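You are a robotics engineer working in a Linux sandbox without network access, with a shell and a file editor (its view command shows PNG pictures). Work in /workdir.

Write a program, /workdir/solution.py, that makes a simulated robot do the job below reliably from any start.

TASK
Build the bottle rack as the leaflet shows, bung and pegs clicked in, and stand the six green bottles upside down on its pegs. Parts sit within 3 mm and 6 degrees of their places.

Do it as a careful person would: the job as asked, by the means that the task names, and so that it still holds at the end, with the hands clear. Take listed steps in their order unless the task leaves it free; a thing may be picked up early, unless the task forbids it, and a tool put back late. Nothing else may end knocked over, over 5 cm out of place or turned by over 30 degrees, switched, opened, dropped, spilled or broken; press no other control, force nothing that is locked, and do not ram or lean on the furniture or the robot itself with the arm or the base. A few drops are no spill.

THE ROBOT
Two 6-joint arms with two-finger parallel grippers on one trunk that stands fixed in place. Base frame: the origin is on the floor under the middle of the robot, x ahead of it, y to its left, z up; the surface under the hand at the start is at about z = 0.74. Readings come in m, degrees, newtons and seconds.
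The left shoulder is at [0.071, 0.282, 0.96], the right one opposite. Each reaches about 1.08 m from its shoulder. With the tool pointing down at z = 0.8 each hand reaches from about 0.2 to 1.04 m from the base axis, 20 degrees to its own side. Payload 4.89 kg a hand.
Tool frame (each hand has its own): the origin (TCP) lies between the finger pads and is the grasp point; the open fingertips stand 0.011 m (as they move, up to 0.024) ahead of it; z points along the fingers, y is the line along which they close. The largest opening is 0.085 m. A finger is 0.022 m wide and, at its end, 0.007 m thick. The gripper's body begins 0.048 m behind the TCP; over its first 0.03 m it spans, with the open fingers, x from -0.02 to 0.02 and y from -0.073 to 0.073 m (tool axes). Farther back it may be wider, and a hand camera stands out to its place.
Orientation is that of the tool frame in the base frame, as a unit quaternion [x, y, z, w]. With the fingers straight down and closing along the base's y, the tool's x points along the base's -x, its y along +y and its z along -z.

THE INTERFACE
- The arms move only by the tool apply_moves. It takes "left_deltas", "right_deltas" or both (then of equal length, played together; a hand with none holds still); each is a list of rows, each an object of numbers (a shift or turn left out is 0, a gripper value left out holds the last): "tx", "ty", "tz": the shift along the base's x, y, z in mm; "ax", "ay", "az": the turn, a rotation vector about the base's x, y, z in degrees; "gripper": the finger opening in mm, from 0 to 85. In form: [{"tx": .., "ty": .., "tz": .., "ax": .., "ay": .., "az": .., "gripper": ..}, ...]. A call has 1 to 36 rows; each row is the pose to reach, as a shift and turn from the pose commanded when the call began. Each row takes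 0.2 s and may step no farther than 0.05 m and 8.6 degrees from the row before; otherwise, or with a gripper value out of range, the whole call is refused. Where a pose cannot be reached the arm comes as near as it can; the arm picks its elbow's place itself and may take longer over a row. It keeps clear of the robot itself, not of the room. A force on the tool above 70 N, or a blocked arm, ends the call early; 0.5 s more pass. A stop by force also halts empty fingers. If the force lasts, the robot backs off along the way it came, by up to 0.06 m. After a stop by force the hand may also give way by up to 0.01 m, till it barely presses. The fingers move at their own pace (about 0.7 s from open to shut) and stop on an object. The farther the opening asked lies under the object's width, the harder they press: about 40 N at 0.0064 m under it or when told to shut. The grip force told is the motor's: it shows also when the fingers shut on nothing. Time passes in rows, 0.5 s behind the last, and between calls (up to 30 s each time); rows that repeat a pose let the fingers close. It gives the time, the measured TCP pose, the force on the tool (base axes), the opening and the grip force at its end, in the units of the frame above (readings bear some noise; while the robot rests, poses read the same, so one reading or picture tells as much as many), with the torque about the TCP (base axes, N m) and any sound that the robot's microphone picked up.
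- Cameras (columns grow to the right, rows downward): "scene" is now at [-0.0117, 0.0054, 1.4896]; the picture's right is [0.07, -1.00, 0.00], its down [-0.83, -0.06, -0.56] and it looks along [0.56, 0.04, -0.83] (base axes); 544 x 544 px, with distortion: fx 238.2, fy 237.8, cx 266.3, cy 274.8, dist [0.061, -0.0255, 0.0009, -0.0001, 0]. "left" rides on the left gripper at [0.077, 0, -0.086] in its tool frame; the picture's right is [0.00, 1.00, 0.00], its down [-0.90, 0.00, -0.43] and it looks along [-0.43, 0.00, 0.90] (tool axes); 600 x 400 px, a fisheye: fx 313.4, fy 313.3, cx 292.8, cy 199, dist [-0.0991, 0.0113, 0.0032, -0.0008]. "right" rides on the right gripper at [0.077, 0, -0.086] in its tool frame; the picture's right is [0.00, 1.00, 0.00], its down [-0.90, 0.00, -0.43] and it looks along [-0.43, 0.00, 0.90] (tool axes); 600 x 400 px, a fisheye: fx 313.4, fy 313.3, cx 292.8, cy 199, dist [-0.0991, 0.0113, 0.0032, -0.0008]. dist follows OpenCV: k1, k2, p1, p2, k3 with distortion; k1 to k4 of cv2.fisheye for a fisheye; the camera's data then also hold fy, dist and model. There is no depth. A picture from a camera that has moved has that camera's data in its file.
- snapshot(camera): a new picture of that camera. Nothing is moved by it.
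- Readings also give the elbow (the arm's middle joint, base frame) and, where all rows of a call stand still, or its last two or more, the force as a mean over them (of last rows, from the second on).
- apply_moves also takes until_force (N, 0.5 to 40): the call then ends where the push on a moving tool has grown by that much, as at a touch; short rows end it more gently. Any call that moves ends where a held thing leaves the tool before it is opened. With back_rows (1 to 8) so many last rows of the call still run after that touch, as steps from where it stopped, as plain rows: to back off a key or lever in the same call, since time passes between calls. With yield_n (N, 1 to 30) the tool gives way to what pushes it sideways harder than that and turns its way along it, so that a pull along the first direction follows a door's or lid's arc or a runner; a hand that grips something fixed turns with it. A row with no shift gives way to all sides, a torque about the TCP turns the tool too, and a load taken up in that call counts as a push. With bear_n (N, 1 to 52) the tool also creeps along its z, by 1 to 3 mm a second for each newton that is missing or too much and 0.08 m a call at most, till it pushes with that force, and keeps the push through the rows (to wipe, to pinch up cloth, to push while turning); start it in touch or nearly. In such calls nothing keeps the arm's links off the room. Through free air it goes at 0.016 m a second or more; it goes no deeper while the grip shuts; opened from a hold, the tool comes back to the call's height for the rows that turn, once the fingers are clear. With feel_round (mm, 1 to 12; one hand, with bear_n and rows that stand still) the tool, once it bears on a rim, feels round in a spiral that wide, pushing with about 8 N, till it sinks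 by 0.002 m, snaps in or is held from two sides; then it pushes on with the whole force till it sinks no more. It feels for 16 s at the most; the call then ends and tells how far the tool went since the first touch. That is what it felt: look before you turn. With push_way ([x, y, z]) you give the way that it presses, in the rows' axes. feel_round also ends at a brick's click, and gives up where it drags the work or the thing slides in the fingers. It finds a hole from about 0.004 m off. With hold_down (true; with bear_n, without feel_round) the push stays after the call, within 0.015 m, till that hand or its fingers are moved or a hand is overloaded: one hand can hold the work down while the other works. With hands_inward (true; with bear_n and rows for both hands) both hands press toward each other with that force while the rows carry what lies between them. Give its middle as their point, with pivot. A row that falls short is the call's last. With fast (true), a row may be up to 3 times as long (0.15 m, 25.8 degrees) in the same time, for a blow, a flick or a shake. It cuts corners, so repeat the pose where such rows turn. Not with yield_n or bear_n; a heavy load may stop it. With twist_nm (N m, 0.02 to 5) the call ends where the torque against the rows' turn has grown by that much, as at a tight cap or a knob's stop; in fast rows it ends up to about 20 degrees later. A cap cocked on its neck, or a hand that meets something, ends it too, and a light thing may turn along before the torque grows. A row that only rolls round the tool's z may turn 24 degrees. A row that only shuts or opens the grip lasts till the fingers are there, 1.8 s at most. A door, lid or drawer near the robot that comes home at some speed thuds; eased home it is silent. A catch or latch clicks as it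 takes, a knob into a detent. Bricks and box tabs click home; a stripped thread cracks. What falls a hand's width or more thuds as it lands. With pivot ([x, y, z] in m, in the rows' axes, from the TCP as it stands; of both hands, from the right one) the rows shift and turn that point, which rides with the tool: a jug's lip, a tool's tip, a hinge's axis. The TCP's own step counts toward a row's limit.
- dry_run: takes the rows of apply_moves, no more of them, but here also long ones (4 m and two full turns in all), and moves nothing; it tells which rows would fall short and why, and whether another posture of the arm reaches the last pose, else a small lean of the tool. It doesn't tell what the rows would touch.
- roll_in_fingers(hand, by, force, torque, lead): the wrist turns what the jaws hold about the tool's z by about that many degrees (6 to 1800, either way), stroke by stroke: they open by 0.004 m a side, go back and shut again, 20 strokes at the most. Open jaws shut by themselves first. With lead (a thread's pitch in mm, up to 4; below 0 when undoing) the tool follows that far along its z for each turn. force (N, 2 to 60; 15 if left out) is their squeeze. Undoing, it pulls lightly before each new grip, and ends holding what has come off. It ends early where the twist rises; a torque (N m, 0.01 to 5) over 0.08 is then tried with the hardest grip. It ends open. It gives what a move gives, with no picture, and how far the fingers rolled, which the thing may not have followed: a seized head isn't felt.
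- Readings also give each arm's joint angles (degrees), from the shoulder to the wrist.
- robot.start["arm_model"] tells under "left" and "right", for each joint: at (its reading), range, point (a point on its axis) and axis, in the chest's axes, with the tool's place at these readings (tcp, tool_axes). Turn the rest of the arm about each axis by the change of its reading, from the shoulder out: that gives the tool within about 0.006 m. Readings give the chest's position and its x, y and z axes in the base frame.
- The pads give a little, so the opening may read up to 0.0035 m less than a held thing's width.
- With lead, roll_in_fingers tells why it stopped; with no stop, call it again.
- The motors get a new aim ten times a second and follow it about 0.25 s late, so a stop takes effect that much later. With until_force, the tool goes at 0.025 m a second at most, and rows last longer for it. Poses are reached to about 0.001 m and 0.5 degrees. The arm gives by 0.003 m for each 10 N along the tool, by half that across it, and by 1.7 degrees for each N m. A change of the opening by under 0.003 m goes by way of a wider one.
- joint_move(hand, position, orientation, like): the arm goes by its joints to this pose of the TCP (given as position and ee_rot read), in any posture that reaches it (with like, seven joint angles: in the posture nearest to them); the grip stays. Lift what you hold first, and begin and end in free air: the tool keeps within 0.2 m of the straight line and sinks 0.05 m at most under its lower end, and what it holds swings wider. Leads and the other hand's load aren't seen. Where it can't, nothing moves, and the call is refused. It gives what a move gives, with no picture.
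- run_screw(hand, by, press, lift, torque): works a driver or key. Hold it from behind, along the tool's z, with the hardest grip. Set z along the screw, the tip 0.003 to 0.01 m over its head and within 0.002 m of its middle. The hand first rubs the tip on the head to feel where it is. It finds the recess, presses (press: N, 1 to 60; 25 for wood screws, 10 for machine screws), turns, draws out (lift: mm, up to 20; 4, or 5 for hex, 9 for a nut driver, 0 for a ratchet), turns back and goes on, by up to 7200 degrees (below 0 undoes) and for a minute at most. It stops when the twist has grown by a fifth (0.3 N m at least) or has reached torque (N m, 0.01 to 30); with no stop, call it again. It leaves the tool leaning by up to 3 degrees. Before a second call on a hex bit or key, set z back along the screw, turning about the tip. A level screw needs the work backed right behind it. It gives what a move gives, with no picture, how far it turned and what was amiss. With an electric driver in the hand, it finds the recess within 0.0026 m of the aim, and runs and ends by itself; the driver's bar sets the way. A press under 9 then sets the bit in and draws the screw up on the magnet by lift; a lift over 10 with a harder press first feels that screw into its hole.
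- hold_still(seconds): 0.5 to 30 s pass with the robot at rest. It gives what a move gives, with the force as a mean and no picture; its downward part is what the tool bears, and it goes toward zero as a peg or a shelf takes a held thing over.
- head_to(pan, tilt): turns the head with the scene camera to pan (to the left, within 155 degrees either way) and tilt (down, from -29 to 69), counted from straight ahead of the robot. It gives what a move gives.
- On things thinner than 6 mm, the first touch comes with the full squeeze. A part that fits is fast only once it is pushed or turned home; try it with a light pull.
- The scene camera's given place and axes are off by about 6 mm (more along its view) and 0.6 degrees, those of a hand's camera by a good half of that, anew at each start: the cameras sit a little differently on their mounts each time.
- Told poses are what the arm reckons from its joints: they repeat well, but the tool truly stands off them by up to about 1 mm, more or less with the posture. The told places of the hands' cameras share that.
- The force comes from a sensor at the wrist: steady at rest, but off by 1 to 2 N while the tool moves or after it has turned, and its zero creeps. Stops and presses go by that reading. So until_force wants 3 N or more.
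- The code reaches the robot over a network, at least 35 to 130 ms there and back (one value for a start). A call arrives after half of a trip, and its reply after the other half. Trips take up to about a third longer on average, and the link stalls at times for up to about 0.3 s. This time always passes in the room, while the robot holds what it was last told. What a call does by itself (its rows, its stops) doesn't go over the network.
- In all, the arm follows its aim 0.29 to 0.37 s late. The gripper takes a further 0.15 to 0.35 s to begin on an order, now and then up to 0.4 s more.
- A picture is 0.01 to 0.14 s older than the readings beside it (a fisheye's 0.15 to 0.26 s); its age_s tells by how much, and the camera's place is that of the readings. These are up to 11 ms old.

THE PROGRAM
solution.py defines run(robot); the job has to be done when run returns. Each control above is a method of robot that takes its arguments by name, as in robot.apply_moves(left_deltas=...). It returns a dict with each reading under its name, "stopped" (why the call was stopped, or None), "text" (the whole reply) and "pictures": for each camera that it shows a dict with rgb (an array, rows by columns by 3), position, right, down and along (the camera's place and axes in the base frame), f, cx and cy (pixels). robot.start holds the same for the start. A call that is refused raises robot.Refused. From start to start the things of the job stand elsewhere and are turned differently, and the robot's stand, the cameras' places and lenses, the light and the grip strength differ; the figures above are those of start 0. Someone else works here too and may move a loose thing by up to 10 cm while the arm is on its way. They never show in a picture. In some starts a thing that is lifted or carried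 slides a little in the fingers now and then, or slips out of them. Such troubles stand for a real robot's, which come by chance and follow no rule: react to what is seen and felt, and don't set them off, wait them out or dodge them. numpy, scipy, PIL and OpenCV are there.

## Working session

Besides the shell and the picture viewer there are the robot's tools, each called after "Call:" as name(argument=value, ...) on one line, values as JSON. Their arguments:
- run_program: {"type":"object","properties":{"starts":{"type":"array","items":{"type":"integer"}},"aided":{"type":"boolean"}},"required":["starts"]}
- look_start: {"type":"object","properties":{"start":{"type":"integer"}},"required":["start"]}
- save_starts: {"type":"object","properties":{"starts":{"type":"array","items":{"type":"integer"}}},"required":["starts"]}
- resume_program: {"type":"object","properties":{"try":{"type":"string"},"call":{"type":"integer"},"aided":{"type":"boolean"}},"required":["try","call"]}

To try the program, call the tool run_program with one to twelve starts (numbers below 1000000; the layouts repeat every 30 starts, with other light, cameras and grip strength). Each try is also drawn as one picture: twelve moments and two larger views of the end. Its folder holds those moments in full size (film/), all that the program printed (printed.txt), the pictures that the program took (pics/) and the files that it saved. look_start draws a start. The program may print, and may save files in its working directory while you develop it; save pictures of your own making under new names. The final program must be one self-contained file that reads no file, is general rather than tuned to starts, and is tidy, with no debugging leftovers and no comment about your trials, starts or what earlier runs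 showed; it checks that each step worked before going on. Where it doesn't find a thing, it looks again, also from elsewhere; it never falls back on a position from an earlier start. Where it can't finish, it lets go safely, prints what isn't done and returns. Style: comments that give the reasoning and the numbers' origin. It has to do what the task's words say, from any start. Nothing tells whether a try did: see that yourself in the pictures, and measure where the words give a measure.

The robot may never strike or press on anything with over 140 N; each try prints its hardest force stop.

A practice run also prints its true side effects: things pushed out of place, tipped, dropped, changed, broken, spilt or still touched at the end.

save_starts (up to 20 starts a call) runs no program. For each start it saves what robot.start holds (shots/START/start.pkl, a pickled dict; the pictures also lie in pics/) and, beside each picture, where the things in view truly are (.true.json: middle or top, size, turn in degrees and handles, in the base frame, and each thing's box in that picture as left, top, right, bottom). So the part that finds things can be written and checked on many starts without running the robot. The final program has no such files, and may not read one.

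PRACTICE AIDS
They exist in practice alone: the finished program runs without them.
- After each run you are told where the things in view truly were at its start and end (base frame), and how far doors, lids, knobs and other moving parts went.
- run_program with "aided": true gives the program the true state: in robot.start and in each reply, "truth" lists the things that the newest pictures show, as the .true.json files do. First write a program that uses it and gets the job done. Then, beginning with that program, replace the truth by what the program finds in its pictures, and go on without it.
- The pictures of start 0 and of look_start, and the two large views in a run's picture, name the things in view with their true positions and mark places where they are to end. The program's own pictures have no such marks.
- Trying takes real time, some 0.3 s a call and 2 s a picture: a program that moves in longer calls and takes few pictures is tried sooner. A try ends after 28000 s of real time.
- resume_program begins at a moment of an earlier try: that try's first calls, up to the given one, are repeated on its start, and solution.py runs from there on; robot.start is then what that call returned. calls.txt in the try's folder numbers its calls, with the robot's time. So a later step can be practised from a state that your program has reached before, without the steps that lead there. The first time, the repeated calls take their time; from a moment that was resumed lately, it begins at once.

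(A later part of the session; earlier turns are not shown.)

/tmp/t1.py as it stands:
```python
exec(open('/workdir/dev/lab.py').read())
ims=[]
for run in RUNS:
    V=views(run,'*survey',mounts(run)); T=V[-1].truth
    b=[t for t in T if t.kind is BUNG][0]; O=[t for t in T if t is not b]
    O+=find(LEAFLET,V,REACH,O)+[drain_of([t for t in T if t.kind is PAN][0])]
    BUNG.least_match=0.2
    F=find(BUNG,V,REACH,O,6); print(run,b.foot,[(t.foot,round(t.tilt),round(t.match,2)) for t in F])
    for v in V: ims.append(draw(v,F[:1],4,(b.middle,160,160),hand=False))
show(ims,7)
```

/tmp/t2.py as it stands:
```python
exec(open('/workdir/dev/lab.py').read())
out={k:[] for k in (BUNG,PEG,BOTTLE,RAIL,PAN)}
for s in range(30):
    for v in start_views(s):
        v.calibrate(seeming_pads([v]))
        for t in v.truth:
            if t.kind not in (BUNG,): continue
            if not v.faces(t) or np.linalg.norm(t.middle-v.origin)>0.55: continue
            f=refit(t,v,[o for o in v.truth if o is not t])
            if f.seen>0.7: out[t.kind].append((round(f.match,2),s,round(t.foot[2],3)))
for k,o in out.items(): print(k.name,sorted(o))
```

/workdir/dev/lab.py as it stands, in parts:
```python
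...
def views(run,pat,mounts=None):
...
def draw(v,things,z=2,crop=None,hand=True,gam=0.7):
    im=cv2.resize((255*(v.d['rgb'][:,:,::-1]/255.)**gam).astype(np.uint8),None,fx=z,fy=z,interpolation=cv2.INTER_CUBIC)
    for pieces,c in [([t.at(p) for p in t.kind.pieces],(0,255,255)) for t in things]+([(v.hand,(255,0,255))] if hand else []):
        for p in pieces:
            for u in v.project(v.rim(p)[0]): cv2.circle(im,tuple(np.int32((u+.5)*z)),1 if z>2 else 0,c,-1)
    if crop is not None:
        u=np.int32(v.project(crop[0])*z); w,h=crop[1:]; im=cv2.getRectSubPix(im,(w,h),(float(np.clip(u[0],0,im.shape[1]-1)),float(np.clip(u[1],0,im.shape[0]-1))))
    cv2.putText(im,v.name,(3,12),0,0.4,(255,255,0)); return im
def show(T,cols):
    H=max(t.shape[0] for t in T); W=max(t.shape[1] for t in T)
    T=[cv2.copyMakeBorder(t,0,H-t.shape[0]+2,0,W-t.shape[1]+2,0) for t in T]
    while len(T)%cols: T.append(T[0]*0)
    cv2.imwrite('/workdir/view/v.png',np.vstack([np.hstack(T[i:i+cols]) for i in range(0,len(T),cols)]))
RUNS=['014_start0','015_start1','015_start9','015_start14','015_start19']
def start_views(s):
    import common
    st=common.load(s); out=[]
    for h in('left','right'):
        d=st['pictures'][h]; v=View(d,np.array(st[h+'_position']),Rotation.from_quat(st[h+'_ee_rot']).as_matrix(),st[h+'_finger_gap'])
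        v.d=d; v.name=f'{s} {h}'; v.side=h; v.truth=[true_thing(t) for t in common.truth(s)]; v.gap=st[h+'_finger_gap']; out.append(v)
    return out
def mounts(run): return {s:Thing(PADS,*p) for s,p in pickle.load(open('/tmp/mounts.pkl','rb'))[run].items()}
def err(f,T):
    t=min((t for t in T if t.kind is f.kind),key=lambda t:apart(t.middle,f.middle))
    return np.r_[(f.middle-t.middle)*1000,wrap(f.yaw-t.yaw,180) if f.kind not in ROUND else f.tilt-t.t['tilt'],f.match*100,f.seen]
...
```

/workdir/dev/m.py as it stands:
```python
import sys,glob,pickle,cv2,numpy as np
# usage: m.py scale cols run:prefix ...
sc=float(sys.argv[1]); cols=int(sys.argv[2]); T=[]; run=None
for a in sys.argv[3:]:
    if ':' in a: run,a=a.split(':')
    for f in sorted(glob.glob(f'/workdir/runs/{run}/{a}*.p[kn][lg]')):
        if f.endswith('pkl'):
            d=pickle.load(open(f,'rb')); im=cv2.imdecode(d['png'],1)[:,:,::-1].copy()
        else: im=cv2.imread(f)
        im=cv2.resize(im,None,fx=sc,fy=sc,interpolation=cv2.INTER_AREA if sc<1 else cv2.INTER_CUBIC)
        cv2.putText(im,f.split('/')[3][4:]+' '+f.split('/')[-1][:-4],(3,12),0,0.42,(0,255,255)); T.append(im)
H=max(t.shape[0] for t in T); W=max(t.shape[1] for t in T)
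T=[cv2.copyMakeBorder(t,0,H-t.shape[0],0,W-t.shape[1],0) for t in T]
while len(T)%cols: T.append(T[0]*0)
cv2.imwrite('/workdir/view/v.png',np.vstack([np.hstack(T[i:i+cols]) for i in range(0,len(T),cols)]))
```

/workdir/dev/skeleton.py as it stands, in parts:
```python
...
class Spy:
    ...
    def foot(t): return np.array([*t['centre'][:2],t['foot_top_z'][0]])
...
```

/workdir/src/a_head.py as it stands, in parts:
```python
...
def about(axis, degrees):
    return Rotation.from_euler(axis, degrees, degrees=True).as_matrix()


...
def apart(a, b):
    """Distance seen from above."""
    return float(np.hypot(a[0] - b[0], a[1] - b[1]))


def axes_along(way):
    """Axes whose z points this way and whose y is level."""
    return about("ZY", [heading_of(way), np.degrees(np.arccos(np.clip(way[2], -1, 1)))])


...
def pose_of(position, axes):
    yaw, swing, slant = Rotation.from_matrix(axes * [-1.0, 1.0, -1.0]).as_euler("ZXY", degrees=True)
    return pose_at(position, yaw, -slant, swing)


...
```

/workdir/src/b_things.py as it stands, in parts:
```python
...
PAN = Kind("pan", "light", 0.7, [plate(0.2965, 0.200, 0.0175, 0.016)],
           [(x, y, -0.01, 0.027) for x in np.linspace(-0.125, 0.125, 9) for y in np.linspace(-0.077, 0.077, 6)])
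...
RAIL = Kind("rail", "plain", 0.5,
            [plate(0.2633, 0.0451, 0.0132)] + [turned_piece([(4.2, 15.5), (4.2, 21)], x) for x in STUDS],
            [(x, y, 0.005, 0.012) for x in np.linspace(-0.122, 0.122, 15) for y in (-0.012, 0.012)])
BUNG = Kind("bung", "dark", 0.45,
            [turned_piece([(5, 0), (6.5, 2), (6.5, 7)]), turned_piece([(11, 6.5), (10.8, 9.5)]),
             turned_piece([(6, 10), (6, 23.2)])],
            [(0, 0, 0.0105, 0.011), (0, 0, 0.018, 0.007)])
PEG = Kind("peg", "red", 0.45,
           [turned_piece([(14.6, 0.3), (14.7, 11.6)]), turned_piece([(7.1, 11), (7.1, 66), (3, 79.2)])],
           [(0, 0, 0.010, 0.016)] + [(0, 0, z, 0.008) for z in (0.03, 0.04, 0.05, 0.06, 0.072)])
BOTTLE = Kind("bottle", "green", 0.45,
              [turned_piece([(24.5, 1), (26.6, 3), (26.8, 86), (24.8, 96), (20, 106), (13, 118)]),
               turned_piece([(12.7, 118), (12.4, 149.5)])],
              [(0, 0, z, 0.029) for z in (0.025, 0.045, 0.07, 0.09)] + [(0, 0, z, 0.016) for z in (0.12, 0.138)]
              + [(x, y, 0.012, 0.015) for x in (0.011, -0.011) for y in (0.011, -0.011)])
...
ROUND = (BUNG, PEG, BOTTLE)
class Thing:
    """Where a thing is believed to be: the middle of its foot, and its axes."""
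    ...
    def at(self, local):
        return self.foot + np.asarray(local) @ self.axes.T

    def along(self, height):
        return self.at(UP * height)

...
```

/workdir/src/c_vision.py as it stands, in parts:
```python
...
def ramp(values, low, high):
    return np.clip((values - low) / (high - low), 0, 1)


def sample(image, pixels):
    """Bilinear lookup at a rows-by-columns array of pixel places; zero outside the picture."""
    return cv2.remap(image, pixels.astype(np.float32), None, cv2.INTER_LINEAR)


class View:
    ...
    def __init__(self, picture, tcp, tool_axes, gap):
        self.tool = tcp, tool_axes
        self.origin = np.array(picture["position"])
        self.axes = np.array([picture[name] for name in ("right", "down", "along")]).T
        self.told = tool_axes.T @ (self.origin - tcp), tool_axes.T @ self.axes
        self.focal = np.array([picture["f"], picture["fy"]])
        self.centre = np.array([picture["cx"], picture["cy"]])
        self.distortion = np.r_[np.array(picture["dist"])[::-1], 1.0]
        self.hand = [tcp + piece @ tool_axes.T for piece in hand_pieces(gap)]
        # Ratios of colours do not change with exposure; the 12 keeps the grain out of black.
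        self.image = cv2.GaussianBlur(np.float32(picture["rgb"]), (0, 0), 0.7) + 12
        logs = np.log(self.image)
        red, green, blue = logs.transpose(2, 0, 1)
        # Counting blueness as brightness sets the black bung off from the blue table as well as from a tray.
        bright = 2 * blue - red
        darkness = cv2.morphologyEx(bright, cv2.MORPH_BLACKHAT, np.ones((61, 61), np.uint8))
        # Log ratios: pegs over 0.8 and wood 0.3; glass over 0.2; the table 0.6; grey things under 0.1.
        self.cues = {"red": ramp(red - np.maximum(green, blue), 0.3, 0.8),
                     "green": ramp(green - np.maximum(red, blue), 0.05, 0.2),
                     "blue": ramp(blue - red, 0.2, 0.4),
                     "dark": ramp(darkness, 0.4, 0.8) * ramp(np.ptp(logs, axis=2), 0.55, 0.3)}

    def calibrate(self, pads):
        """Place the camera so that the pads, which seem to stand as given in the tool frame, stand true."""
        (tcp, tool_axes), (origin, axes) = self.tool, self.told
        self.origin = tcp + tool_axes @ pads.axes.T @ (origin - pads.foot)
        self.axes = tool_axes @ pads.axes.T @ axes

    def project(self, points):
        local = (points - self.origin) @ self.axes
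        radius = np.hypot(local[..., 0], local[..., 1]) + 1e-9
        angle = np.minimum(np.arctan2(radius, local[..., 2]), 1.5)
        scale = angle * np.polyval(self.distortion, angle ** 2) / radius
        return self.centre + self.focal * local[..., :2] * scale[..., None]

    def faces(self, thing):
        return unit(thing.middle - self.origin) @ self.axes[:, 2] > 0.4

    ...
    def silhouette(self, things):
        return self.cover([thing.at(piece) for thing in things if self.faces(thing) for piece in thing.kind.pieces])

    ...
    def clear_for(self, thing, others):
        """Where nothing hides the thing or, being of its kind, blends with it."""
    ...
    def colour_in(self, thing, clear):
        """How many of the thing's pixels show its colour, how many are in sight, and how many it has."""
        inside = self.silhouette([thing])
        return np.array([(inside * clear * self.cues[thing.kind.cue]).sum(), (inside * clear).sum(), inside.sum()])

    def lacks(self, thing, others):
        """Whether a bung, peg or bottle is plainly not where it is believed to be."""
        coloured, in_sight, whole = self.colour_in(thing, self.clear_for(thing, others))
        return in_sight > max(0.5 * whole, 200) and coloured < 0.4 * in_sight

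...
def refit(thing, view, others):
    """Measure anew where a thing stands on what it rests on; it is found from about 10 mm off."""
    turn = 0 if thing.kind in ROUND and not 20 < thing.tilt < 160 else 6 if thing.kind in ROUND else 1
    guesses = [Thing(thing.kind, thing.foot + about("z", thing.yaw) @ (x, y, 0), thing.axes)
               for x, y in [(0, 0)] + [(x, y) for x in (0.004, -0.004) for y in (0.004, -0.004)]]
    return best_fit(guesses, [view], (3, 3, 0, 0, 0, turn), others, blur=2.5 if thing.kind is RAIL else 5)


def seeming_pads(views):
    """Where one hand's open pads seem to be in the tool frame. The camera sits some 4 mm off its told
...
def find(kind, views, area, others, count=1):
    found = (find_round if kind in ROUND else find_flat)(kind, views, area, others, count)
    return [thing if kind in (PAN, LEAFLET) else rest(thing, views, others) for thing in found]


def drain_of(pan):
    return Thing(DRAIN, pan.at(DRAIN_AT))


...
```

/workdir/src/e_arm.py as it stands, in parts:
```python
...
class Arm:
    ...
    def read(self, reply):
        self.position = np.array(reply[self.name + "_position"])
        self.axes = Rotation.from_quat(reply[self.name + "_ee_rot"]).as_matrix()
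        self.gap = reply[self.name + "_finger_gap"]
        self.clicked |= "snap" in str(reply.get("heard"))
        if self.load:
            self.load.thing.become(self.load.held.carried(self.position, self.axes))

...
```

```bash
cd /workdir && cat > /tmp/t3.py <<'EOF'
exec(open('/workdir/dev/lab.py').read())
ims=[]
L=[]
for s in (13,17,25,21,14,11):
    for v in start_views(s)[1:]:
        v.calibrate(seeming_pads([v])); L.append(v)
for run in ('015_start14','015_start9'):
    L+=views(run,'*bung_[lh]*',mounts(run))
for v in L:
    t=[t for t in v.truth if t.kind is BUNG][0]
    f=refit(t,v,[o for o in v.truth if o is not t]); u=v.project(f.middle)
    c=v.colour_in(f,v.clear_for(f,[])); m=v.silhouette([f]); ring=cv2.dilate(m,np.ones((13,13)))-cv2.dilate(m,np.ones((7,7)))
    print(v.name,round(f.match,2),'colour',c[0]/c[1],'inside',np.median(v.image[m>0],axis=0),'ring',np.median(v.image[ring>0],axis=0))
    w=40 if 'hover' not in v.name else 80
    cr=lambda im: cv2.resize(cv2.getRectSubPix(np.uint8(im),(w,w),tuple(map(float,u))),(200,200),interpolation=cv2.INTER_NEAREST)
    ims+=[cr(v.d['rgb'][:,:,::-1]),cr(np.dstack([v.cues['dark']*255]*3)),draw(v,[f],200/w,(f.middle,200,200),hand=False)]
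show(ims,6)
EOF
python /tmp/t3.py
```

```text
13 right 0.42 colour 0.42527366 inside [32.06 40.18 52.86] ring [ 87.29 122.04 171.59]
17 right 0.44 colour 0.44615084 inside [28.85 36.21 47.42] ring [ 77.12 104.94 144.92]
25 right 0.44 colour 0.44222325 inside [34.77 44.74 57.15] ring [ 97.9  140.74 196.09]
21 right 0.59 colour 0.59516823 inside [28.82 34.39 42.09] ring [ 75.48 101.67 139.48]
14 right 0.64 colour 0.6528587 inside [45.47 51.73 63.37] ring [ 92.12 121.44 164.05]
11 right 0.65 colour 0.65702 inside [32.77 39.87 48.42] ring [ 77.72 102.65 135.83]
030_bung_look 0.78 colour 0.77735466 inside [40.33 43.43 52.1 ] ring [ 83.76 110.75 152.05]
032_bung_hover 0.87 colour 0.869004 inside [35.19 36.81 42.24] ring [ 69.88  91.74 127.87]
030_bung_look 0.93 colour 0.9556558 inside [41.76 42.46 45.91] ring [ 90.62 108.32 131.8 ]
032_bung_hover 0.76 colour 0.98502064 inside [28.39 27.56 28.83] ring [ 80.49  96.76 118.44]
```

View /workdir/view/v.png

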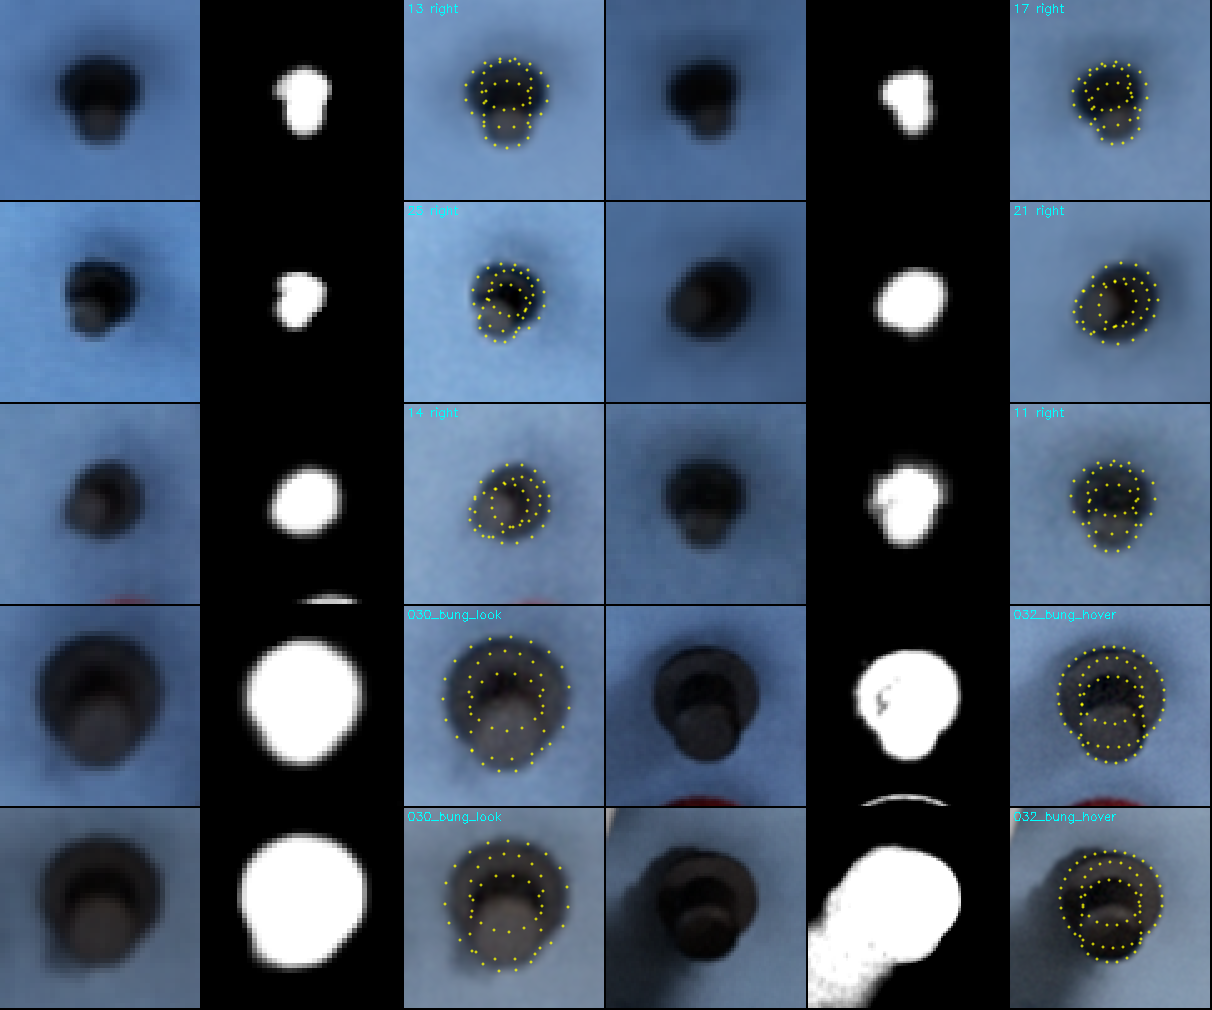

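```bash
cd /workdir && python - <<'EOF'
p='/workdir/src/c_vision.py'; s=open(p).read()
s=s.replace('ramp(darkness, 0.4, 0.8) * ramp(np.ptp(logs, axis=2), 0.55, 0.3)','ramp(darkness, 0.5, 1.0) * ramp(np.maximum(red, green) - blue, 0.5, 0.3)')
open(p,'w').write(s)
EOF
sed -i 's/round(t.foot\[2\],3)/int(t.foot[2]*1000+.5)/' /tmp/t2.py; python /tmp/t2.py | head -1; python /tmp/t1.py
```

```text
bung [(0.66, 6, 740), (0.7, 12, 740), (0.74, 5, 744), (0.74, 15, 740), (0.77, 14, 740), (0.78, 24, 740), (0.8, 3, 740), (0.8, 16, 744), (0.81, 9, 740), (0.81, 17, 740), (0.82, 13, 740), (0.82, 15, 740), (0.82, 19, 744), (0.82, 27, 740), (0.84, 11, 740), (0.84, 25, 740), (0.85, 2, 740), (0.85, 20, 744), (0.86, 22, 740), (0.87, 0, 744), (0.87, 4, 744), (0.87, 23, 740), (0.88, 7, 744), (0.89, 8, 740), (0.89, 21, 740), (0.89, 29, 740), (0.9, 1, 744), (0.9, 28, 740)]
014_start0 [ 0.66 -0.31  0.74] [(array([ 0.66, -0.31,  0.74]), 0, 0.79), (array([ 0.82, -0.12,  0.75]), 103, 0.39), (array([ 0.78, -0.12,  0.75]), 104, 0.34), (array([ 0.84, -0.12,  0.74]), 0, 0.25), (array([ 0.69, -0.12,  0.75]), 0, 0.24), (array([ 0.72, -0.12,  0.75]), 0, 0.22)]
015_start1 [ 0.76 -0.38  0.74] [(array([ 0.76, -0.37,  0.74]), 0, 0.79), (array([ 0.57, -0.48,  0.75]), 65, 0.46), (array([ 0.45, -0.42,  0.74]), 0, 0.33), (array([0.73, 0.06, 0.74]), 0, 0.22), (array([ 0.42, -0.58,  0.75]), 113, 0.22), (array([ 0.41, -0.6 ,  0.74]), 0, 0.21)]
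015_start9 [ 0.7  -0.09  0.74] [(array([ 0.7 , -0.09,  0.74]), 0, 0.76), (array([ 0.69, -0.35,  0.74]), 0, 0.46), (array([ 0.36, -0.14,  0.76]), 114, 0.34), (array([0.67, 0.31, 0.74]), 0, 0.23), (array([ 0.41, -0.69,  0.74]), 0, 0.23), (array([0.7 , 0.32, 0.74]), 0, 0.21)]
015_start14 [ 0.55 -0.42  0.74] [(array([ 0.55, -0.42,  0.74]), 0, 0.75), (array([ 0.95, -0.17,  0.74]), 16, 0.25), (array([ 0.94, -0.19,  0.74]), 38, 0.23), (array([0.49, 0.29, 0.74]), 0, 0.23)]
015_start19 [ 0.67 -0.26  0.74] [(array([ 0.67, -0.26,  0.74]), 0, 0.73), (array([0.52, 0.18, 0.74]), 0, 0.28), (array([0.85, 0.41, 0.75]), 58, 0.21), (array([0.54, 0.18, 0.74]), 0, 0.2)]
```

```bash
cd /workdir && sed -i 's/BUNG = Kind("bung", "dark", 0.45/BUNG = Kind("bung", "dark", 0.5/' src/b_things.py && cat > dev/t_hover.py <<'EOF'
exec(open('/workdir/dev/lab.py').read())
rng=np.random.default_rng(0)
K={'bung':BUNG,'peg':PEG,'rail':RAIL,'bottle':BOTTLE}
SP={BUNG:(.7,.3,3,0,1,0),PEG:(.7,.3,3,.3,1,0),BOTTLE:(2,.5,4,1,2,0),RAIL:(2,.3,3,0,2,.3)}
def pert(t,s=0.003): return Thing(t.kind,t.foot+np.r_[rng.normal(0,s,2),0],t.axes)
def stat(n,E):
    E=np.array(E); print(n,len(E),'\n   mean',E.mean(0),'\n   sd  ',E.std(0),'\n   min ',E.min(0),'\n   max ',E.max(0))
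for name,kind in K.items():
    E=[]
    for run in RUNS:
        for v in views(run,f'*{name}_hover',mounts(run)):
            t=min((t for t in v.truth if t.kind is kind),key=lambda t:apart(t.foot,v.tool[0]))
            f=refit(pert(t),v,[o for o in v.truth if o is not t]); e=err(f,[t]); Y=about('z',pose_of(*v.tool)[3]); e[:3]=Y.T@e[:3]; E.append(e)
            for o in v.truth:
                if o.kind in ROUND and v.faces(o) and o.foot[2]<0.75 and v.lacks(pert(o,0.002),[x for x in v.truth if x is not o]): print('   lacks',run,v.name,o.kind.name,o.foot)
    stat(name+' hover',E)
    E=[];P=[]
    for run in RUNS[1:]:
        for v in views(run,f'*{name}_over',mounts(run)):
            h=v.held['right']; O=[o for o in v.truth if o is not h]; Y=about('z',pose_of(*v.tool)[3])
            g=Thing(kind,np.r_[v.tool[0][:2],h.foot[2]+0.002],h.axes)
            f=fit(g,[v],SP[kind],O,blur=6,pivot=v.tool[0],frame=Y)
            pan=[t for t in O if t.kind is PAN][0]
            fp=refit(pert(pan,0.002),v,[o for o in O if o is not pan]+[f]); e=err(fp,[pan]); e[:3]=Y.T@e[:3]; P.append(e)
            if kind is BUNG: t=drain_of(pan)
            elif kind is RAIL: t=pan
            else: t=min((t for t in O if t.kind is (RAIL if kind is PEG else PEG)),key=lambda t:min(apart(t.at((x,0,0)),v.tool[0]) for x in (STUDS if kind is PEG else [0])))
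            ft=refit(pert(t,0.0015),v,[o for o in O if o is not t]+[f])
            loc=(np.r_[v.tool[0][:2],t.foot[2]]-t.foot)@t.axes
            et=Y.T@(ft.at(loc)-t.at(loc))*1000; eh=Y.T@(f.middle-h.middle)*1000
            E.append(np.r_[eh,min(f.tilt,180-f.tilt)-min(h.t['tilt'],180-h.t['tilt']),f.match*100,f.seen,et[:2],ft.match*100,ft.seen,(et-eh)[:2]])
    stat(name+' over: held xyz tilt match seen | target xy match seen | rel',E); stat('  pan',P)
EOF
python dev/t_hover.py
```

```text
bung hover 5 
   mean [ 0.21  0.27  0.    0.   91.12  1.  ] 
   sd   [0.96 0.41 0.   0.   8.09 0.  ] 
   min  [-0.76 -0.25  0.    0.   75.37  1.  ] 
   max  [ 1.8   0.79  0.    0.   97.42  1.  ]
bung over: held xyz tilt match seen | target xy match seen | rel 4 
   mean [-0.33 -0.09 -0.41 -0.08 96.02  0.34  0.29  0.1  91.8   1.    0.62  0.19] 
   sd   [0.37 0.5  1.03 0.39 0.82 0.01 0.67 0.31 3.16 0.   0.64 0.51] 
   min  [-0.67 -0.69 -1.91 -0.75 94.77  0.32 -0.71 -0.2  88.27  1.   -0.48 -0.46] 
   max  [ 0.24  0.69  1.01  0.21 96.95  0.36  1.16  0.54 96.8   1.    1.04  0.83]
  pan 4 
   mean [  0.27   0.29   0.     0.2  100.     0.59] 
   sd   [0.77 0.53 0.   0.13 0.   0.05] 
   min  [ -0.82  -0.24   0.     0.09 100.     0.54] 
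   max  [  1.36   0.89   0.     0.41 100.     0.66]
peg hover 27 
   mean [ 0.23  0.29  0.    0.   87.85  0.99] 
   sd   [0.68 0.36 0.   0.   8.2  0.03] 
   min  [-1.27 -0.73  0.    0.   71.84  0.87] 
   max  [ 1.57  0.81  0.    0.   97.39  1.  ]
peg over: held xyz tilt match seen | target xy match seen | rel 24 
   mean [-0.05  0.13  0.05  0.43 75.13  0.64 -0.52  0.2  83.35  0.67 -0.48  0.06] 
   sd   [0.5  0.39 0.51 0.19 4.71 0.02 0.87 0.71 9.46 0.22 0.83 0.6 ] 
   min  [-1.   -0.53 -1.17  0.09 66.54  0.55 -2.2  -1.27 56.12  0.35 -2.26 -1.57] 
   max  [ 0.88  0.92  1.24  0.81 83.11  0.66  0.93  1.47 95.47  1.    0.85  0.94]
  pan 24 
   mean [-0.48  0.63  0.    0.17 99.27  0.54] 
   sd   [0.92 0.91 0.   0.22 1.07 0.14] 
   min  [-2.39 -1.06  0.   -0.22 95.44  0.38] 
   max  [  1.22   2.16   0.     0.62 100.     0.82]
rail hover 11 
   mean [-0.86  0.24 -0.    0.02 85.45  0.86] 
   sd   [1.12 0.77 0.   0.2  9.7  0.01] 
   min  [-3.57 -0.86 -0.   -0.51 70.21  0.85] 
   max  [ 0.39  1.91  0.    0.3  96.27  0.87]
rail over: held xyz tilt match seen | target xy match seen | rel 8 
   mean [-0.64  0.25 -1.75  0.31 88.03  0.64 -0.4   0.28 99.37  0.37  0.24  0.03] 
   sd   [0.89 1.12 0.61 0.22 4.98 0.03 1.85 1.36 1.41 0.02 1.45 0.48] 
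   min  [-2.83 -1.7  -2.85  0.01 79.61  0.6  -3.03 -1.83 95.68  0.35 -2.16 -0.88] 
   max  [  0.18   1.41  -1.16   0.63  96.62   0.69   2.24   1.63 100.     0.4    2.54   0.63]
  pan 8 
   mean [-0.46  0.28  0.    0.14 99.41  0.37] 
   sd   [1.84 1.37 0.   0.19 1.39 0.02] 
   min  [-3.52 -1.85  0.   -0.12 95.74  0.35] 
   max  [  2.56   1.64   0.     0.45 100.     0.4 ]
   lacks 014_start0 278_bottle_hover peg [ 0.96 -0.02  0.72]
   lacks 015_start9 229_bottle_hover bottle [0.53 0.35 0.74]
bottle hover 31 
   mean [-0.09 -0.15  0.    0.   74.16  0.93] 
   sd   [0.94 0.3  0.   0.   6.16 0.11] 
   min  [-2.5  -0.74  0.    0.   61.51  0.63] 
   max  [ 1.36  0.62  0.    0.   86.92  1.  ]
bottle over: held xyz tilt match seen | target xy match seen | rel 23 
   mean [ 1.1   0.11 -2.9   0.68 58.71  0.63 -0.17  0.27 93.13  0.88 -1.27  0.16] 
   sd   [1.4  0.65 1.17 0.73 9.02 0.15 1.51 0.88 6.14 0.03 1.1  0.59] 
   min  [-1.64 -1.06 -5.01 -0.49 36.05  0.38 -3.94 -1.42 66.61  0.81 -3.34 -0.91] 
   max  [ 3.82  1.43  1.03  1.95 71.9   0.81  2.05  2.58 98.26  0.92  0.54  1.28]
  pan 23 
   mean [ 0.47 -0.4   0.   -0.06 97.37  0.33] 
   sd   [2.63 2.41 0.   0.66 5.5  0.08] 
   min  [-3.66 -6.55  0.   -2.14 79.28  0.18] 
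   max  [  7.41   3.27   0.     0.52 100.     0.5 ]
```

```bash
cd /workdir && cat > /tmp/t3.py <<'EOF'
exec(open('/workdir/dev/lab.py').read())
ims=[]
for run,pat in (('015_start9','037*'),('015_start9','083*'),('015_start19','*bung_over'),('015_start1','*bung_over')):
    v=views(run,pat,mounts(run))[0]
    pan=[t for t in v.truth if t.kind is PAN][0]; pan=refit(pan,v,[o for o in v.truth if o is not pan])
    for sx in (1,-1):
        x,y=np.meshgrid(np.arange(0.08,0.155,0.0002)*sx,np.arange(-0.105,0.105,0.0002))
        im=sample(v.image,v.project(pan.at(np.dstack([x,y,0*x+0.007]))))[:,:,::-1]-12
        im=np.uint8(np.clip(im,0,255)).copy()
        for sy in(1,-1): cv2.rectangle(im,(-5,int((sy*0.052-0.023+0.105)/0.0002)),(int((0.132-0.08)/0.0002),int((sy*0.052+0.023+0.105)/0.0002)),(0,0,255))
        c=(v.origin-pan.foot)@pan.axes; cv2.putText(im,str((c*1000).round()),(3,15),0,0.5,(0,255,255))
        if sx==1 or run!='015_start9': ims.append(im)
show(ims[:5],5)
EOF
python /tmp/t3.py
```

```text
(no output)
```

View /workdir/view/v.png

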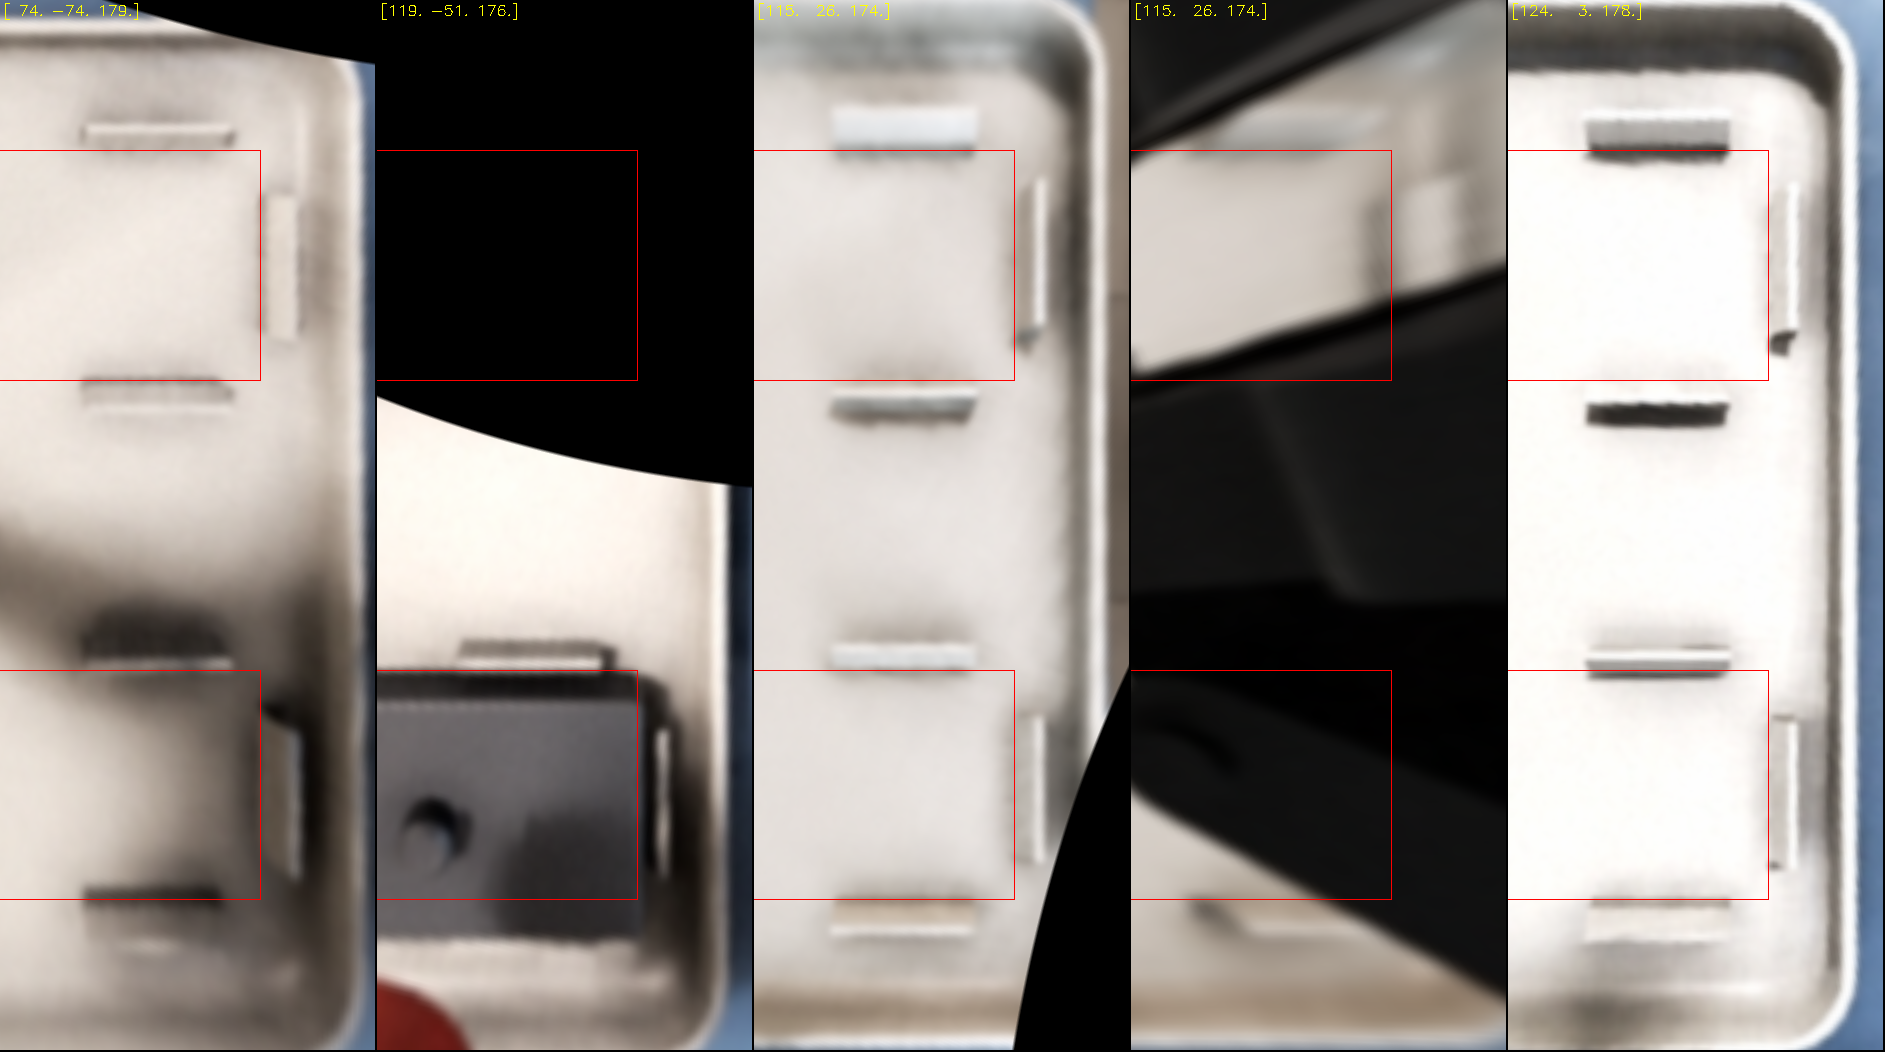

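```bash
cd /workdir && ls runs/014_start0/*.pkl | sed 's/.*\///' | tr '\n' ' '; cat runs/014_start0/printed.txt | head -c 3000; cat > /tmp/t3.py <<'EOF'
exec(open('/workdir/dev/lab.py').read())
ims=[]
run='015_start19'; V=views(run,'*drop_look',mounts(run))
T=V[-1].truth; b=[t for t in T if t.t['tilt']==90][0]; O=[t for t in T if t is not b]
t0=time.time(); F=find(BOTTLE,V,(0.5,-0.1,1.1,0.5),O); print(time.time()-t0,b.t,[(f.middle*1000,f.tilt,f.yaw,f.match) for f in F])
ims+=[draw(v,F,1) for v in V]
run='014_start0'
for v in views(run,'*',mounts(run)):
    L=[t for t in v.truth if 20<t.t['tilt']<160 and t.t['centre'][2]<0.8]
    for t in L:
        u=v.project(np.array(t.t['centre']))
        if 0<u[0]<600 and 0<u[1]<300: print(v.name,t.kind.name,t.t['centre'],t.t['tilt'],u.round())
E=[]
for run in RUNS[1:]:
    for v in views(run,'*bottle_meet',mounts(run)):
        h=v.held['left']; c=np.array(h.t['centre']); w=views(run,'%03d*'%(int(v.name[:3])-2),mounts(run))[0]
        way=np.array([0,1.,0]); g=Thing(BOTTLE,w.tool[0]-way*0.146,axes_along(way))
        e=[]
        for VV in ([v],[w],[v,w]):
            f=fit(g,VV,(2,5,1,1,0,3),[],blur=6,pivot=w.tool[0]); e+=[*(f.along(0.075)-c)*1000,f.match*100]
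        E.append(e)
print(np.array(E).round(1))
show(ims,2)
EOF
python /tmp/t3.py
```

```text
002_survey.pkl 004_survey.pkl 006_survey.pkl 008_survey.pkl 010_survey.pkl 012_survey.pkl 014_survey.pkl 015_scene.pkl 017_calib.pkl 019_calib.pkl 021_calib.pkl 023_calib.pkl 026_calib.pkl 028_calib.pkl 030_calib.pkl 032_calib.pkl 034_bung_look.pkl 036_bung_hover.pkl 042_bung_over.pkl 048_rail_look.pkl 050_rail_hover.pkl 057_rail_over.pkl 065_rail_in.pkl 067_rail_look.pkl 069_rail_hover.pkl 076_rail_over.pkl 082_rail_in.pkl 086_peg_look.pkl 088_peg_hover.pkl 093_peg_over.pkl 100_peg_look.pkl 102_peg_hover.pkl 109_peg_over.pkl 115_peg_look.pkl 117_peg_hover.pkl 124_peg_over.pkl 135_pegs_in.pkl 138_bottle_look.pkl 140_bottle_hover.pkl 146_bottle_neck.pkl 148_bottle_level.pkl 150_bottle_meet.pkl 155_bottle_given.pkl 158_bottle_over.pkl 165_bottle_look.pkl 167_bottle_hover.pkl 172_bottle_neck.pkl 174_bottle_level.pkl 176_bottle_meet.pkl 183_bottle_given.pkl 186_bottle_over.pkl 194_bottle_look.pkl 196_bottle_hover.pkl 201_bottle_neck.pkl 203_bottle_level.pkl 205_bottle_meet.pkl 210_bottle_given.pkl 213_bottle_over.pkl 222_bottle_look.pkl 224_bottle_hover.pkl 230_bottle_neck.pkl 232_bottle_level.pkl 234_bottle_meet.pkl 240_bottle_given.pkl 243_bottle_over.pkl 250_bottle_look.pkl 252_bottle_hover.pkl 257_bottle_neck.pkl 259_bottle_level.pkl 261_bottle_meet.pkl 266_bottle_given.pkl 269_bottle_over.pkl 276_bottle_look.pkl 278_bottle_hover.pkl 283_bottle_neck.pkl 285_bottle_level.pkl 287_bottle_meet.pkl 293_bottle_given.pkl 296_bottle_over.pkl 305_done.pkl 306_done_scene.pkl bung push True -0.4 [-4.3 -3.1 14.9] 85.2
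rail [ 0.9 -0.1 29.2] [-1.8 -4.6  8.8]
   [0.744, 0.767] 0
rail [ 0.6  0.3 25.1] [ 1.6 -1.5  1.4]
   [0.744, 0.767] 0
  !TEXT call 83 ['right hand out of reach, approached as far as the arm can: row 9 (row 9: joint 3 at its end (1 is at the shoulder); short by 0.012 m and 0.0 degrees)']
SETBACK 83 Setback('the right arm fell short')
  !TEXT call 84 ['right hand out of reach, approached as far as the arm can: row 1 (row 1: joint 3 at its end (1 is at the shoulder); short by 0.02 m and 0.0 degrees)']
SETBACK 84 Setback('the right arm fell short')
peg push True -0.4 [-2.  -2.4 15. ] 178.4
peg push True -0.4 [-2.7 -2.3 14.6] 206.8
peg push True -0.4 [-3.2 -2.6 14.6] 236.3
  !TEXT call 130 ['right hand out of reach, approached as far as the arm can: row 10 (row 10: joint 3 at its end (1 is at the shoulder); short by 0.012 m and 4.0 degrees)']
SETBACK 130 Setback('the right arm fell short')
  !TEXT call 131 ['right hand out of reach, approached as far as the arm can: row 1 (row 1: joint 3 at its end (1 is at the shoulder); short by 0.016 m and 3.0 degrees)']
SETBACK 131 Setback('the right arm fell short')
  !TEXT call 132 ['right hand out of reach, approached as far as the arm can: row 5 (row 5: joint 3 at its end (1 is at the shoulder); short by 0.034 m and 1.0 degrees)']
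SETBACK 132 Setback('the right arm fell short')
  !TEXT call 133 ['right hand out of reach, approached as far as the arm can: row 1 (row 1: joint 3 at its end (1 is at the shoulder); short by 0.012 m and 1.0 degrees)']
SETBACK 133 Setback('the right arm fell short')
level [0.519, -0.002, 1.004] 91
given [0.518, -0.002, 1.003] 91 0.0554
over [  2.    0.9 -63.8] 180
down [ 3.00e-01 -1.00e-01  1.52e+02]
  placed [ 0.  0. 88.] 180
  !SLID call 173 327.0 left stubby beer bottle tool [-6.7 -0.5  2.8] world [ 0.5  0.9 -7.2] tilt 81 at [0.52, -0.004, 0.992] gap 0.0256 tcp [0.6894, 0.3876, 0.939] [0.5199, 0.0701, 0.9999]
level [0.52, -0.004, 0.992] 81
given [0.519, -0.004, 0.99] 81 0.0547
over [ -6.7  -2.6 -63.4] 171
  !MOVED call 189 356.3 bottle peg [0.786, 0.108, 0.798] by [0.013 0.001 0.004] yaw 160.0 160.0 tilt 13 hands [0.4797, 0.4502, 1.0809] [0.7823, 0.1997, 0.9839] -> [0.4796, 0.4501, 1.0809] [0.7812, 0.2001, 0.9178]
  !MOVED call 189 356.3 bottle peg [0.782, 0.2, 0.798] by [0.013 0.001 0.004] yaw -118.0 -117.0 tilt 13 hands [0.4797, 0.4502, 1.0809] [0.7823, 0.1997, 0.9839] -> [0.4796, 0.4501, 1.0809] [0.7812, 0.2001, 0.9178]
down [-8.000e-01  1.000e-01  1.598e+02]
  !MOVED call 190 357.9 stubby beer bottle [0.775, 0.197, 0.855] by [-0.148 -0.048 -0.07 ] yaw -53.0 -131.0 tilt 75 hands [0.4796, 0.4501, 1.0809] [0.7812, 0.2001, 0.9178] -> [0.4797, 0.4501, 1.0809] [0.7812, 0.2001, 0.9178]
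  !MOVED call 190 357.9 stubby beer bottle [0.564, 0.149, 0.815] by [-0.017 -0.004  0.   ] yaw 95.0 109.0 tilt 0 hands [0.4796, 0.4501, 1.0809] [0.7812, 0.2001, 0.9178] -> [0.4797, 0.4501, 1.0809] [0.7812, 0.2001, 0.9178]
  !MOVED call 190 357.9 bottle peg [0.70.3269214630126953 {'name': 'stubby beer bottle', 'centre': [0.826, 0.17, 0.768], 'size': [0.056, 0.056, 0.15], 'yaw': 41.0, 'tilt': 90, 'foot_top_z': [0.733, 0.803]} [(array([826.89, 169.41, 786.47]), 118.40626087142186, 144.16181765637518, 0.6136178577452203)]
205_bottle_meet bottle [0.602, 0.136, 0.768] 90 [356. 133.]
222_bottle_look bottle [0.602, 0.136, 0.768] 90 [251. 215.]
222_bottle_look bottle [0.768, 0.074, 0.785] 90 [139. 278.]
224_bottle_hover bottle [0.602, 0.136, 0.768] 90 [304. 113.]
224_bottle_hover bottle [0.768, 0.074, 0.785] 90 [299. 233.]
230_bottle_neck bottle [0.608, 0.136, 0.768] 90 [308. 120.]
230_bottle_neck bottle [0.768, 0.074, 0.785] 90 [299. 235.]
234_bottle_meet bottle [0.608, 0.136, 0.768] 90 [350. 156.]
234_bottle_meet bottle [0.768, 0.074, 0.785] 90 [457. 183.]
240_bottle_given bottle [0.768, 0.074, 0.785] 90 [105. 290.]
243_bottle_over bottle [0.768, 0.074, 0.785] 90 [588. 128.]
250_bottle_look bottle [0.768, 0.074, 0.785] 90 [42. 38.]
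252_bottle_hover bottle [0.608, 0.136, 0.768] 90 [ 35. 104.]
252_bottle_hover bottle [0.768, 0.074, 0.785] 90 [ 59. 201.]
257_bottle_neck bottle [0.608, 0.136, 0.768] 90 [ 35. 103.]
257_bottle_neck bottle [0.768, 0.074, 0.785] 90 [ 59. 200.]
261_bottle_meet bottle [0.608, 0.136, 0.768] 90 [349. 156.]
261_bottle_meet bottle [0.768, 0.074, 0.785] 90 [457. 183.]
266_bottle_given bottle [0.768, 0.074, 0.785] 90 [108. 292.]
276_bottle_look peg [0.96, -0.019, 0.765] 74 [41. 30.]
278_bottle_hover bottle [0.768, 0.074, 0.785] 90 [13. 93.]
278_bottle_hover bottle [0.84, -0.063, 0.768] 90 [  3. 147.]
278_bottle_hover peg [0.96, -0.019, 0.765] 74 [ 55. 191.]
283_bottle_neck bottle [0.768, 0.074, 0.785] 90 [13. 95.]
283_bottle_neck bottle [0.84, -0.063, 0.768] 90 [  3. 148.]
283_bottle_neck peg [0.96, -0.019, 0.765] 74 [ 56. 193.]
285_bottle_level bottle [0.84, -0.063, 0.768] 90 [ 82. 237.]
285_bottle_level peg [0.96, -0.019, 0.765] 74 [ 34. 255.]
287_bottle_meet bottle [0.608, 0.136, 0.768] 90 [351. 153.]
287_bottle_meet bottle [0.768, 0.074, 0.785] 90 [460. 181.]
287_bottle_meet bottle [0.84, -0.063, 0.768] 90 [513. 264.]
287_bottle_meet peg [0.96, -0.019, 0.765] 74 [547. 234.]
293_bottle_given bottle [0.768, 0.074, 0.785] 90 [106. 292.]
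293_bottle_given bottle [0.84, -0.063, 0.768] 90 [ 97. 212.]
293_bottle_given peg [0.96, -0.019, 0.765] 74 [ 49. 232.]
296_bottle_over bottle [0.608, 0.136, 0.768] 90 [442.   1.]
296_bottle_over bottle [0.768, 0.074, 0.785] 90 [331. 112.]
296_bottle_over bottle [0.84, -0.063, 0.768] 90 [198. 129.]
296_bottle_over peg [0.96, -0.019, 0.765] 74 [226. 190.]
305_done bottle [0.608, 0.136, 0.768] 90 [356.  64.]
305_done bottle [0.768, 0.075, 0.785] 90 [257. 175.]
305_done bottle [0.84, -0.063, 0.768] 90 [147. 187.]
305_done bottle [0.588, 0.003, 0.769] 88 [250.  10.]
305_done peg [0.96, -0.019, 0.765] 74 [165. 263.]
[[-1.2 -0.4  1.  78.2 -1.2  0.5 -0.7 76.  -0.7  0.2  0.1 68.8]
 [-0.9 -0.7  0.8 74.9 -1.1  0.2 -0.6 75.2 -0.8 -0.5  0.1 68.5]
 [-1.6 -0.5  0.9 76.8 -1.3  0.7 -0.7 75.2 -1.1  0.2  0.1 69.4]
 [-0.6  2.1 -1.5 73.2 -0.1 -0.6 -1.2 78.8 -0.9 -0.4 -1.2 73.6]
 [ 0.5  3.8 -0.7 73.1  0.9  0.7 -0.4 79.6  2.   1.7 -0.5 73.1]
 [ 0.3  3.5 -0.8 72.8  0.8  0.6 -0.7 78.8  0.2  0.8 -0.7 69.5]
 [-1.2 -1.4  1.5 78.3  0.2  0.6  0.4 85.3 -0.4 -0.1  0.8 76.6]
 [-1.5 -0.9  1.6 79.7 -0.1  0.7  0.8 86.1 -0.7  0.2  1.1 79.3]
 [-1.9 -1.2  1.7 77.8 -0.5  0.7  0.8 84.7 -1.1  0.   1.2 78.1]
 [-0.5  1.4 -1.3 73.1  0.9  1.7 -1.3 83.3 -0.6  1.  -1.3 79.2]
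 [-1.   2.2 -0.5 72.4  0.3  2.5 -0.4 84.7 -1.1  1.7 -0.4 80.1]]
```

View /workdir/view/v.png

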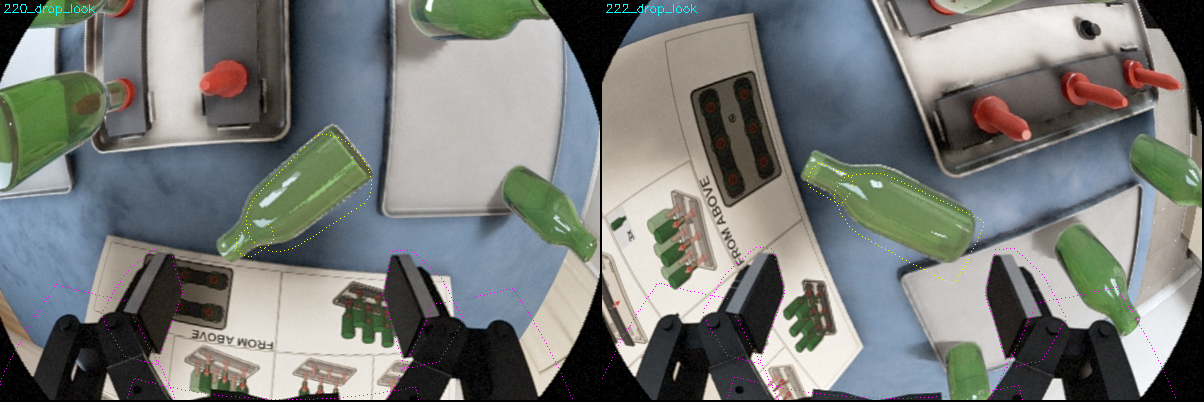

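```bash
cd /workdir && cat > /tmp/t3.py <<'EOF'
exec(open('/workdir/dev/lab.py').read())
run='015_start19'
for v in views(run,'2[1-9]*',mounts(run)):
    print(v.name,[(t.t['centre'],t.t['yaw']) for t in v.truth if t.t['tilt']==90 and t.t['centre'][2]<0.8],v.origin)
EOF
python /tmp/t3.py; python dev/m.py 0.8 3 014_start0:222 224 276 278 296 305
```

```text
211_bottle_hover [] [0.67 0.25 0.97]
218_drop [([0.826, 0.17, 0.768], 41.0)] [0.67 0.25 0.97]
220_drop_look [([0.826, 0.17, 0.768], 41.0)] [0.71 0.17 1.01]
222_drop_look [([0.826, 0.17, 0.768], 41.0)] [0.78 0.06 1.01]
225_bottle_hover [([0.826, 0.17, 0.768], 41.0)] [0.54 0.31 0.97]
231_bottle_level [([0.826, 0.17, 0.768], 41.0)] [0.63 0.1  1.  ]
240_bottle_over [([0.826, 0.17, 0.768], 41.0)] [0.62 0.16 1.03]
247_bottle_look [([0.826, 0.17, 0.768], 41.0)] [0.74 0.53 1.06]
249_bottle_hover [([0.826, 0.17, 0.768], 41.0)] [0.71 0.44 0.97]
255_bottle_level [([0.826, 0.17, 0.768], 41.0)] [0.63 0.1  1.  ]
257_bottle_meet [([0.826, 0.17, 0.768], 41.0)] [ 0.41 -0.18  1.  ]
266_bottle_over [([0.826, 0.17, 0.768], 41.0)] [0.53 0.15 1.03]
274_bottle_hover [([0.826, 0.17, 0.768], 41.0)] [0.41 0.26 0.97]
281_bottle_level [([0.826, 0.17, 0.768], 41.0)] [0.63 0.1  1.  ]
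290_bottle_over [([0.826, 0.17, 0.768], 41.0)] [0.44 0.07 1.03]
297_done [([0.826, 0.17, 0.768], 41.0)] [0.53 0.04 1.11]
```

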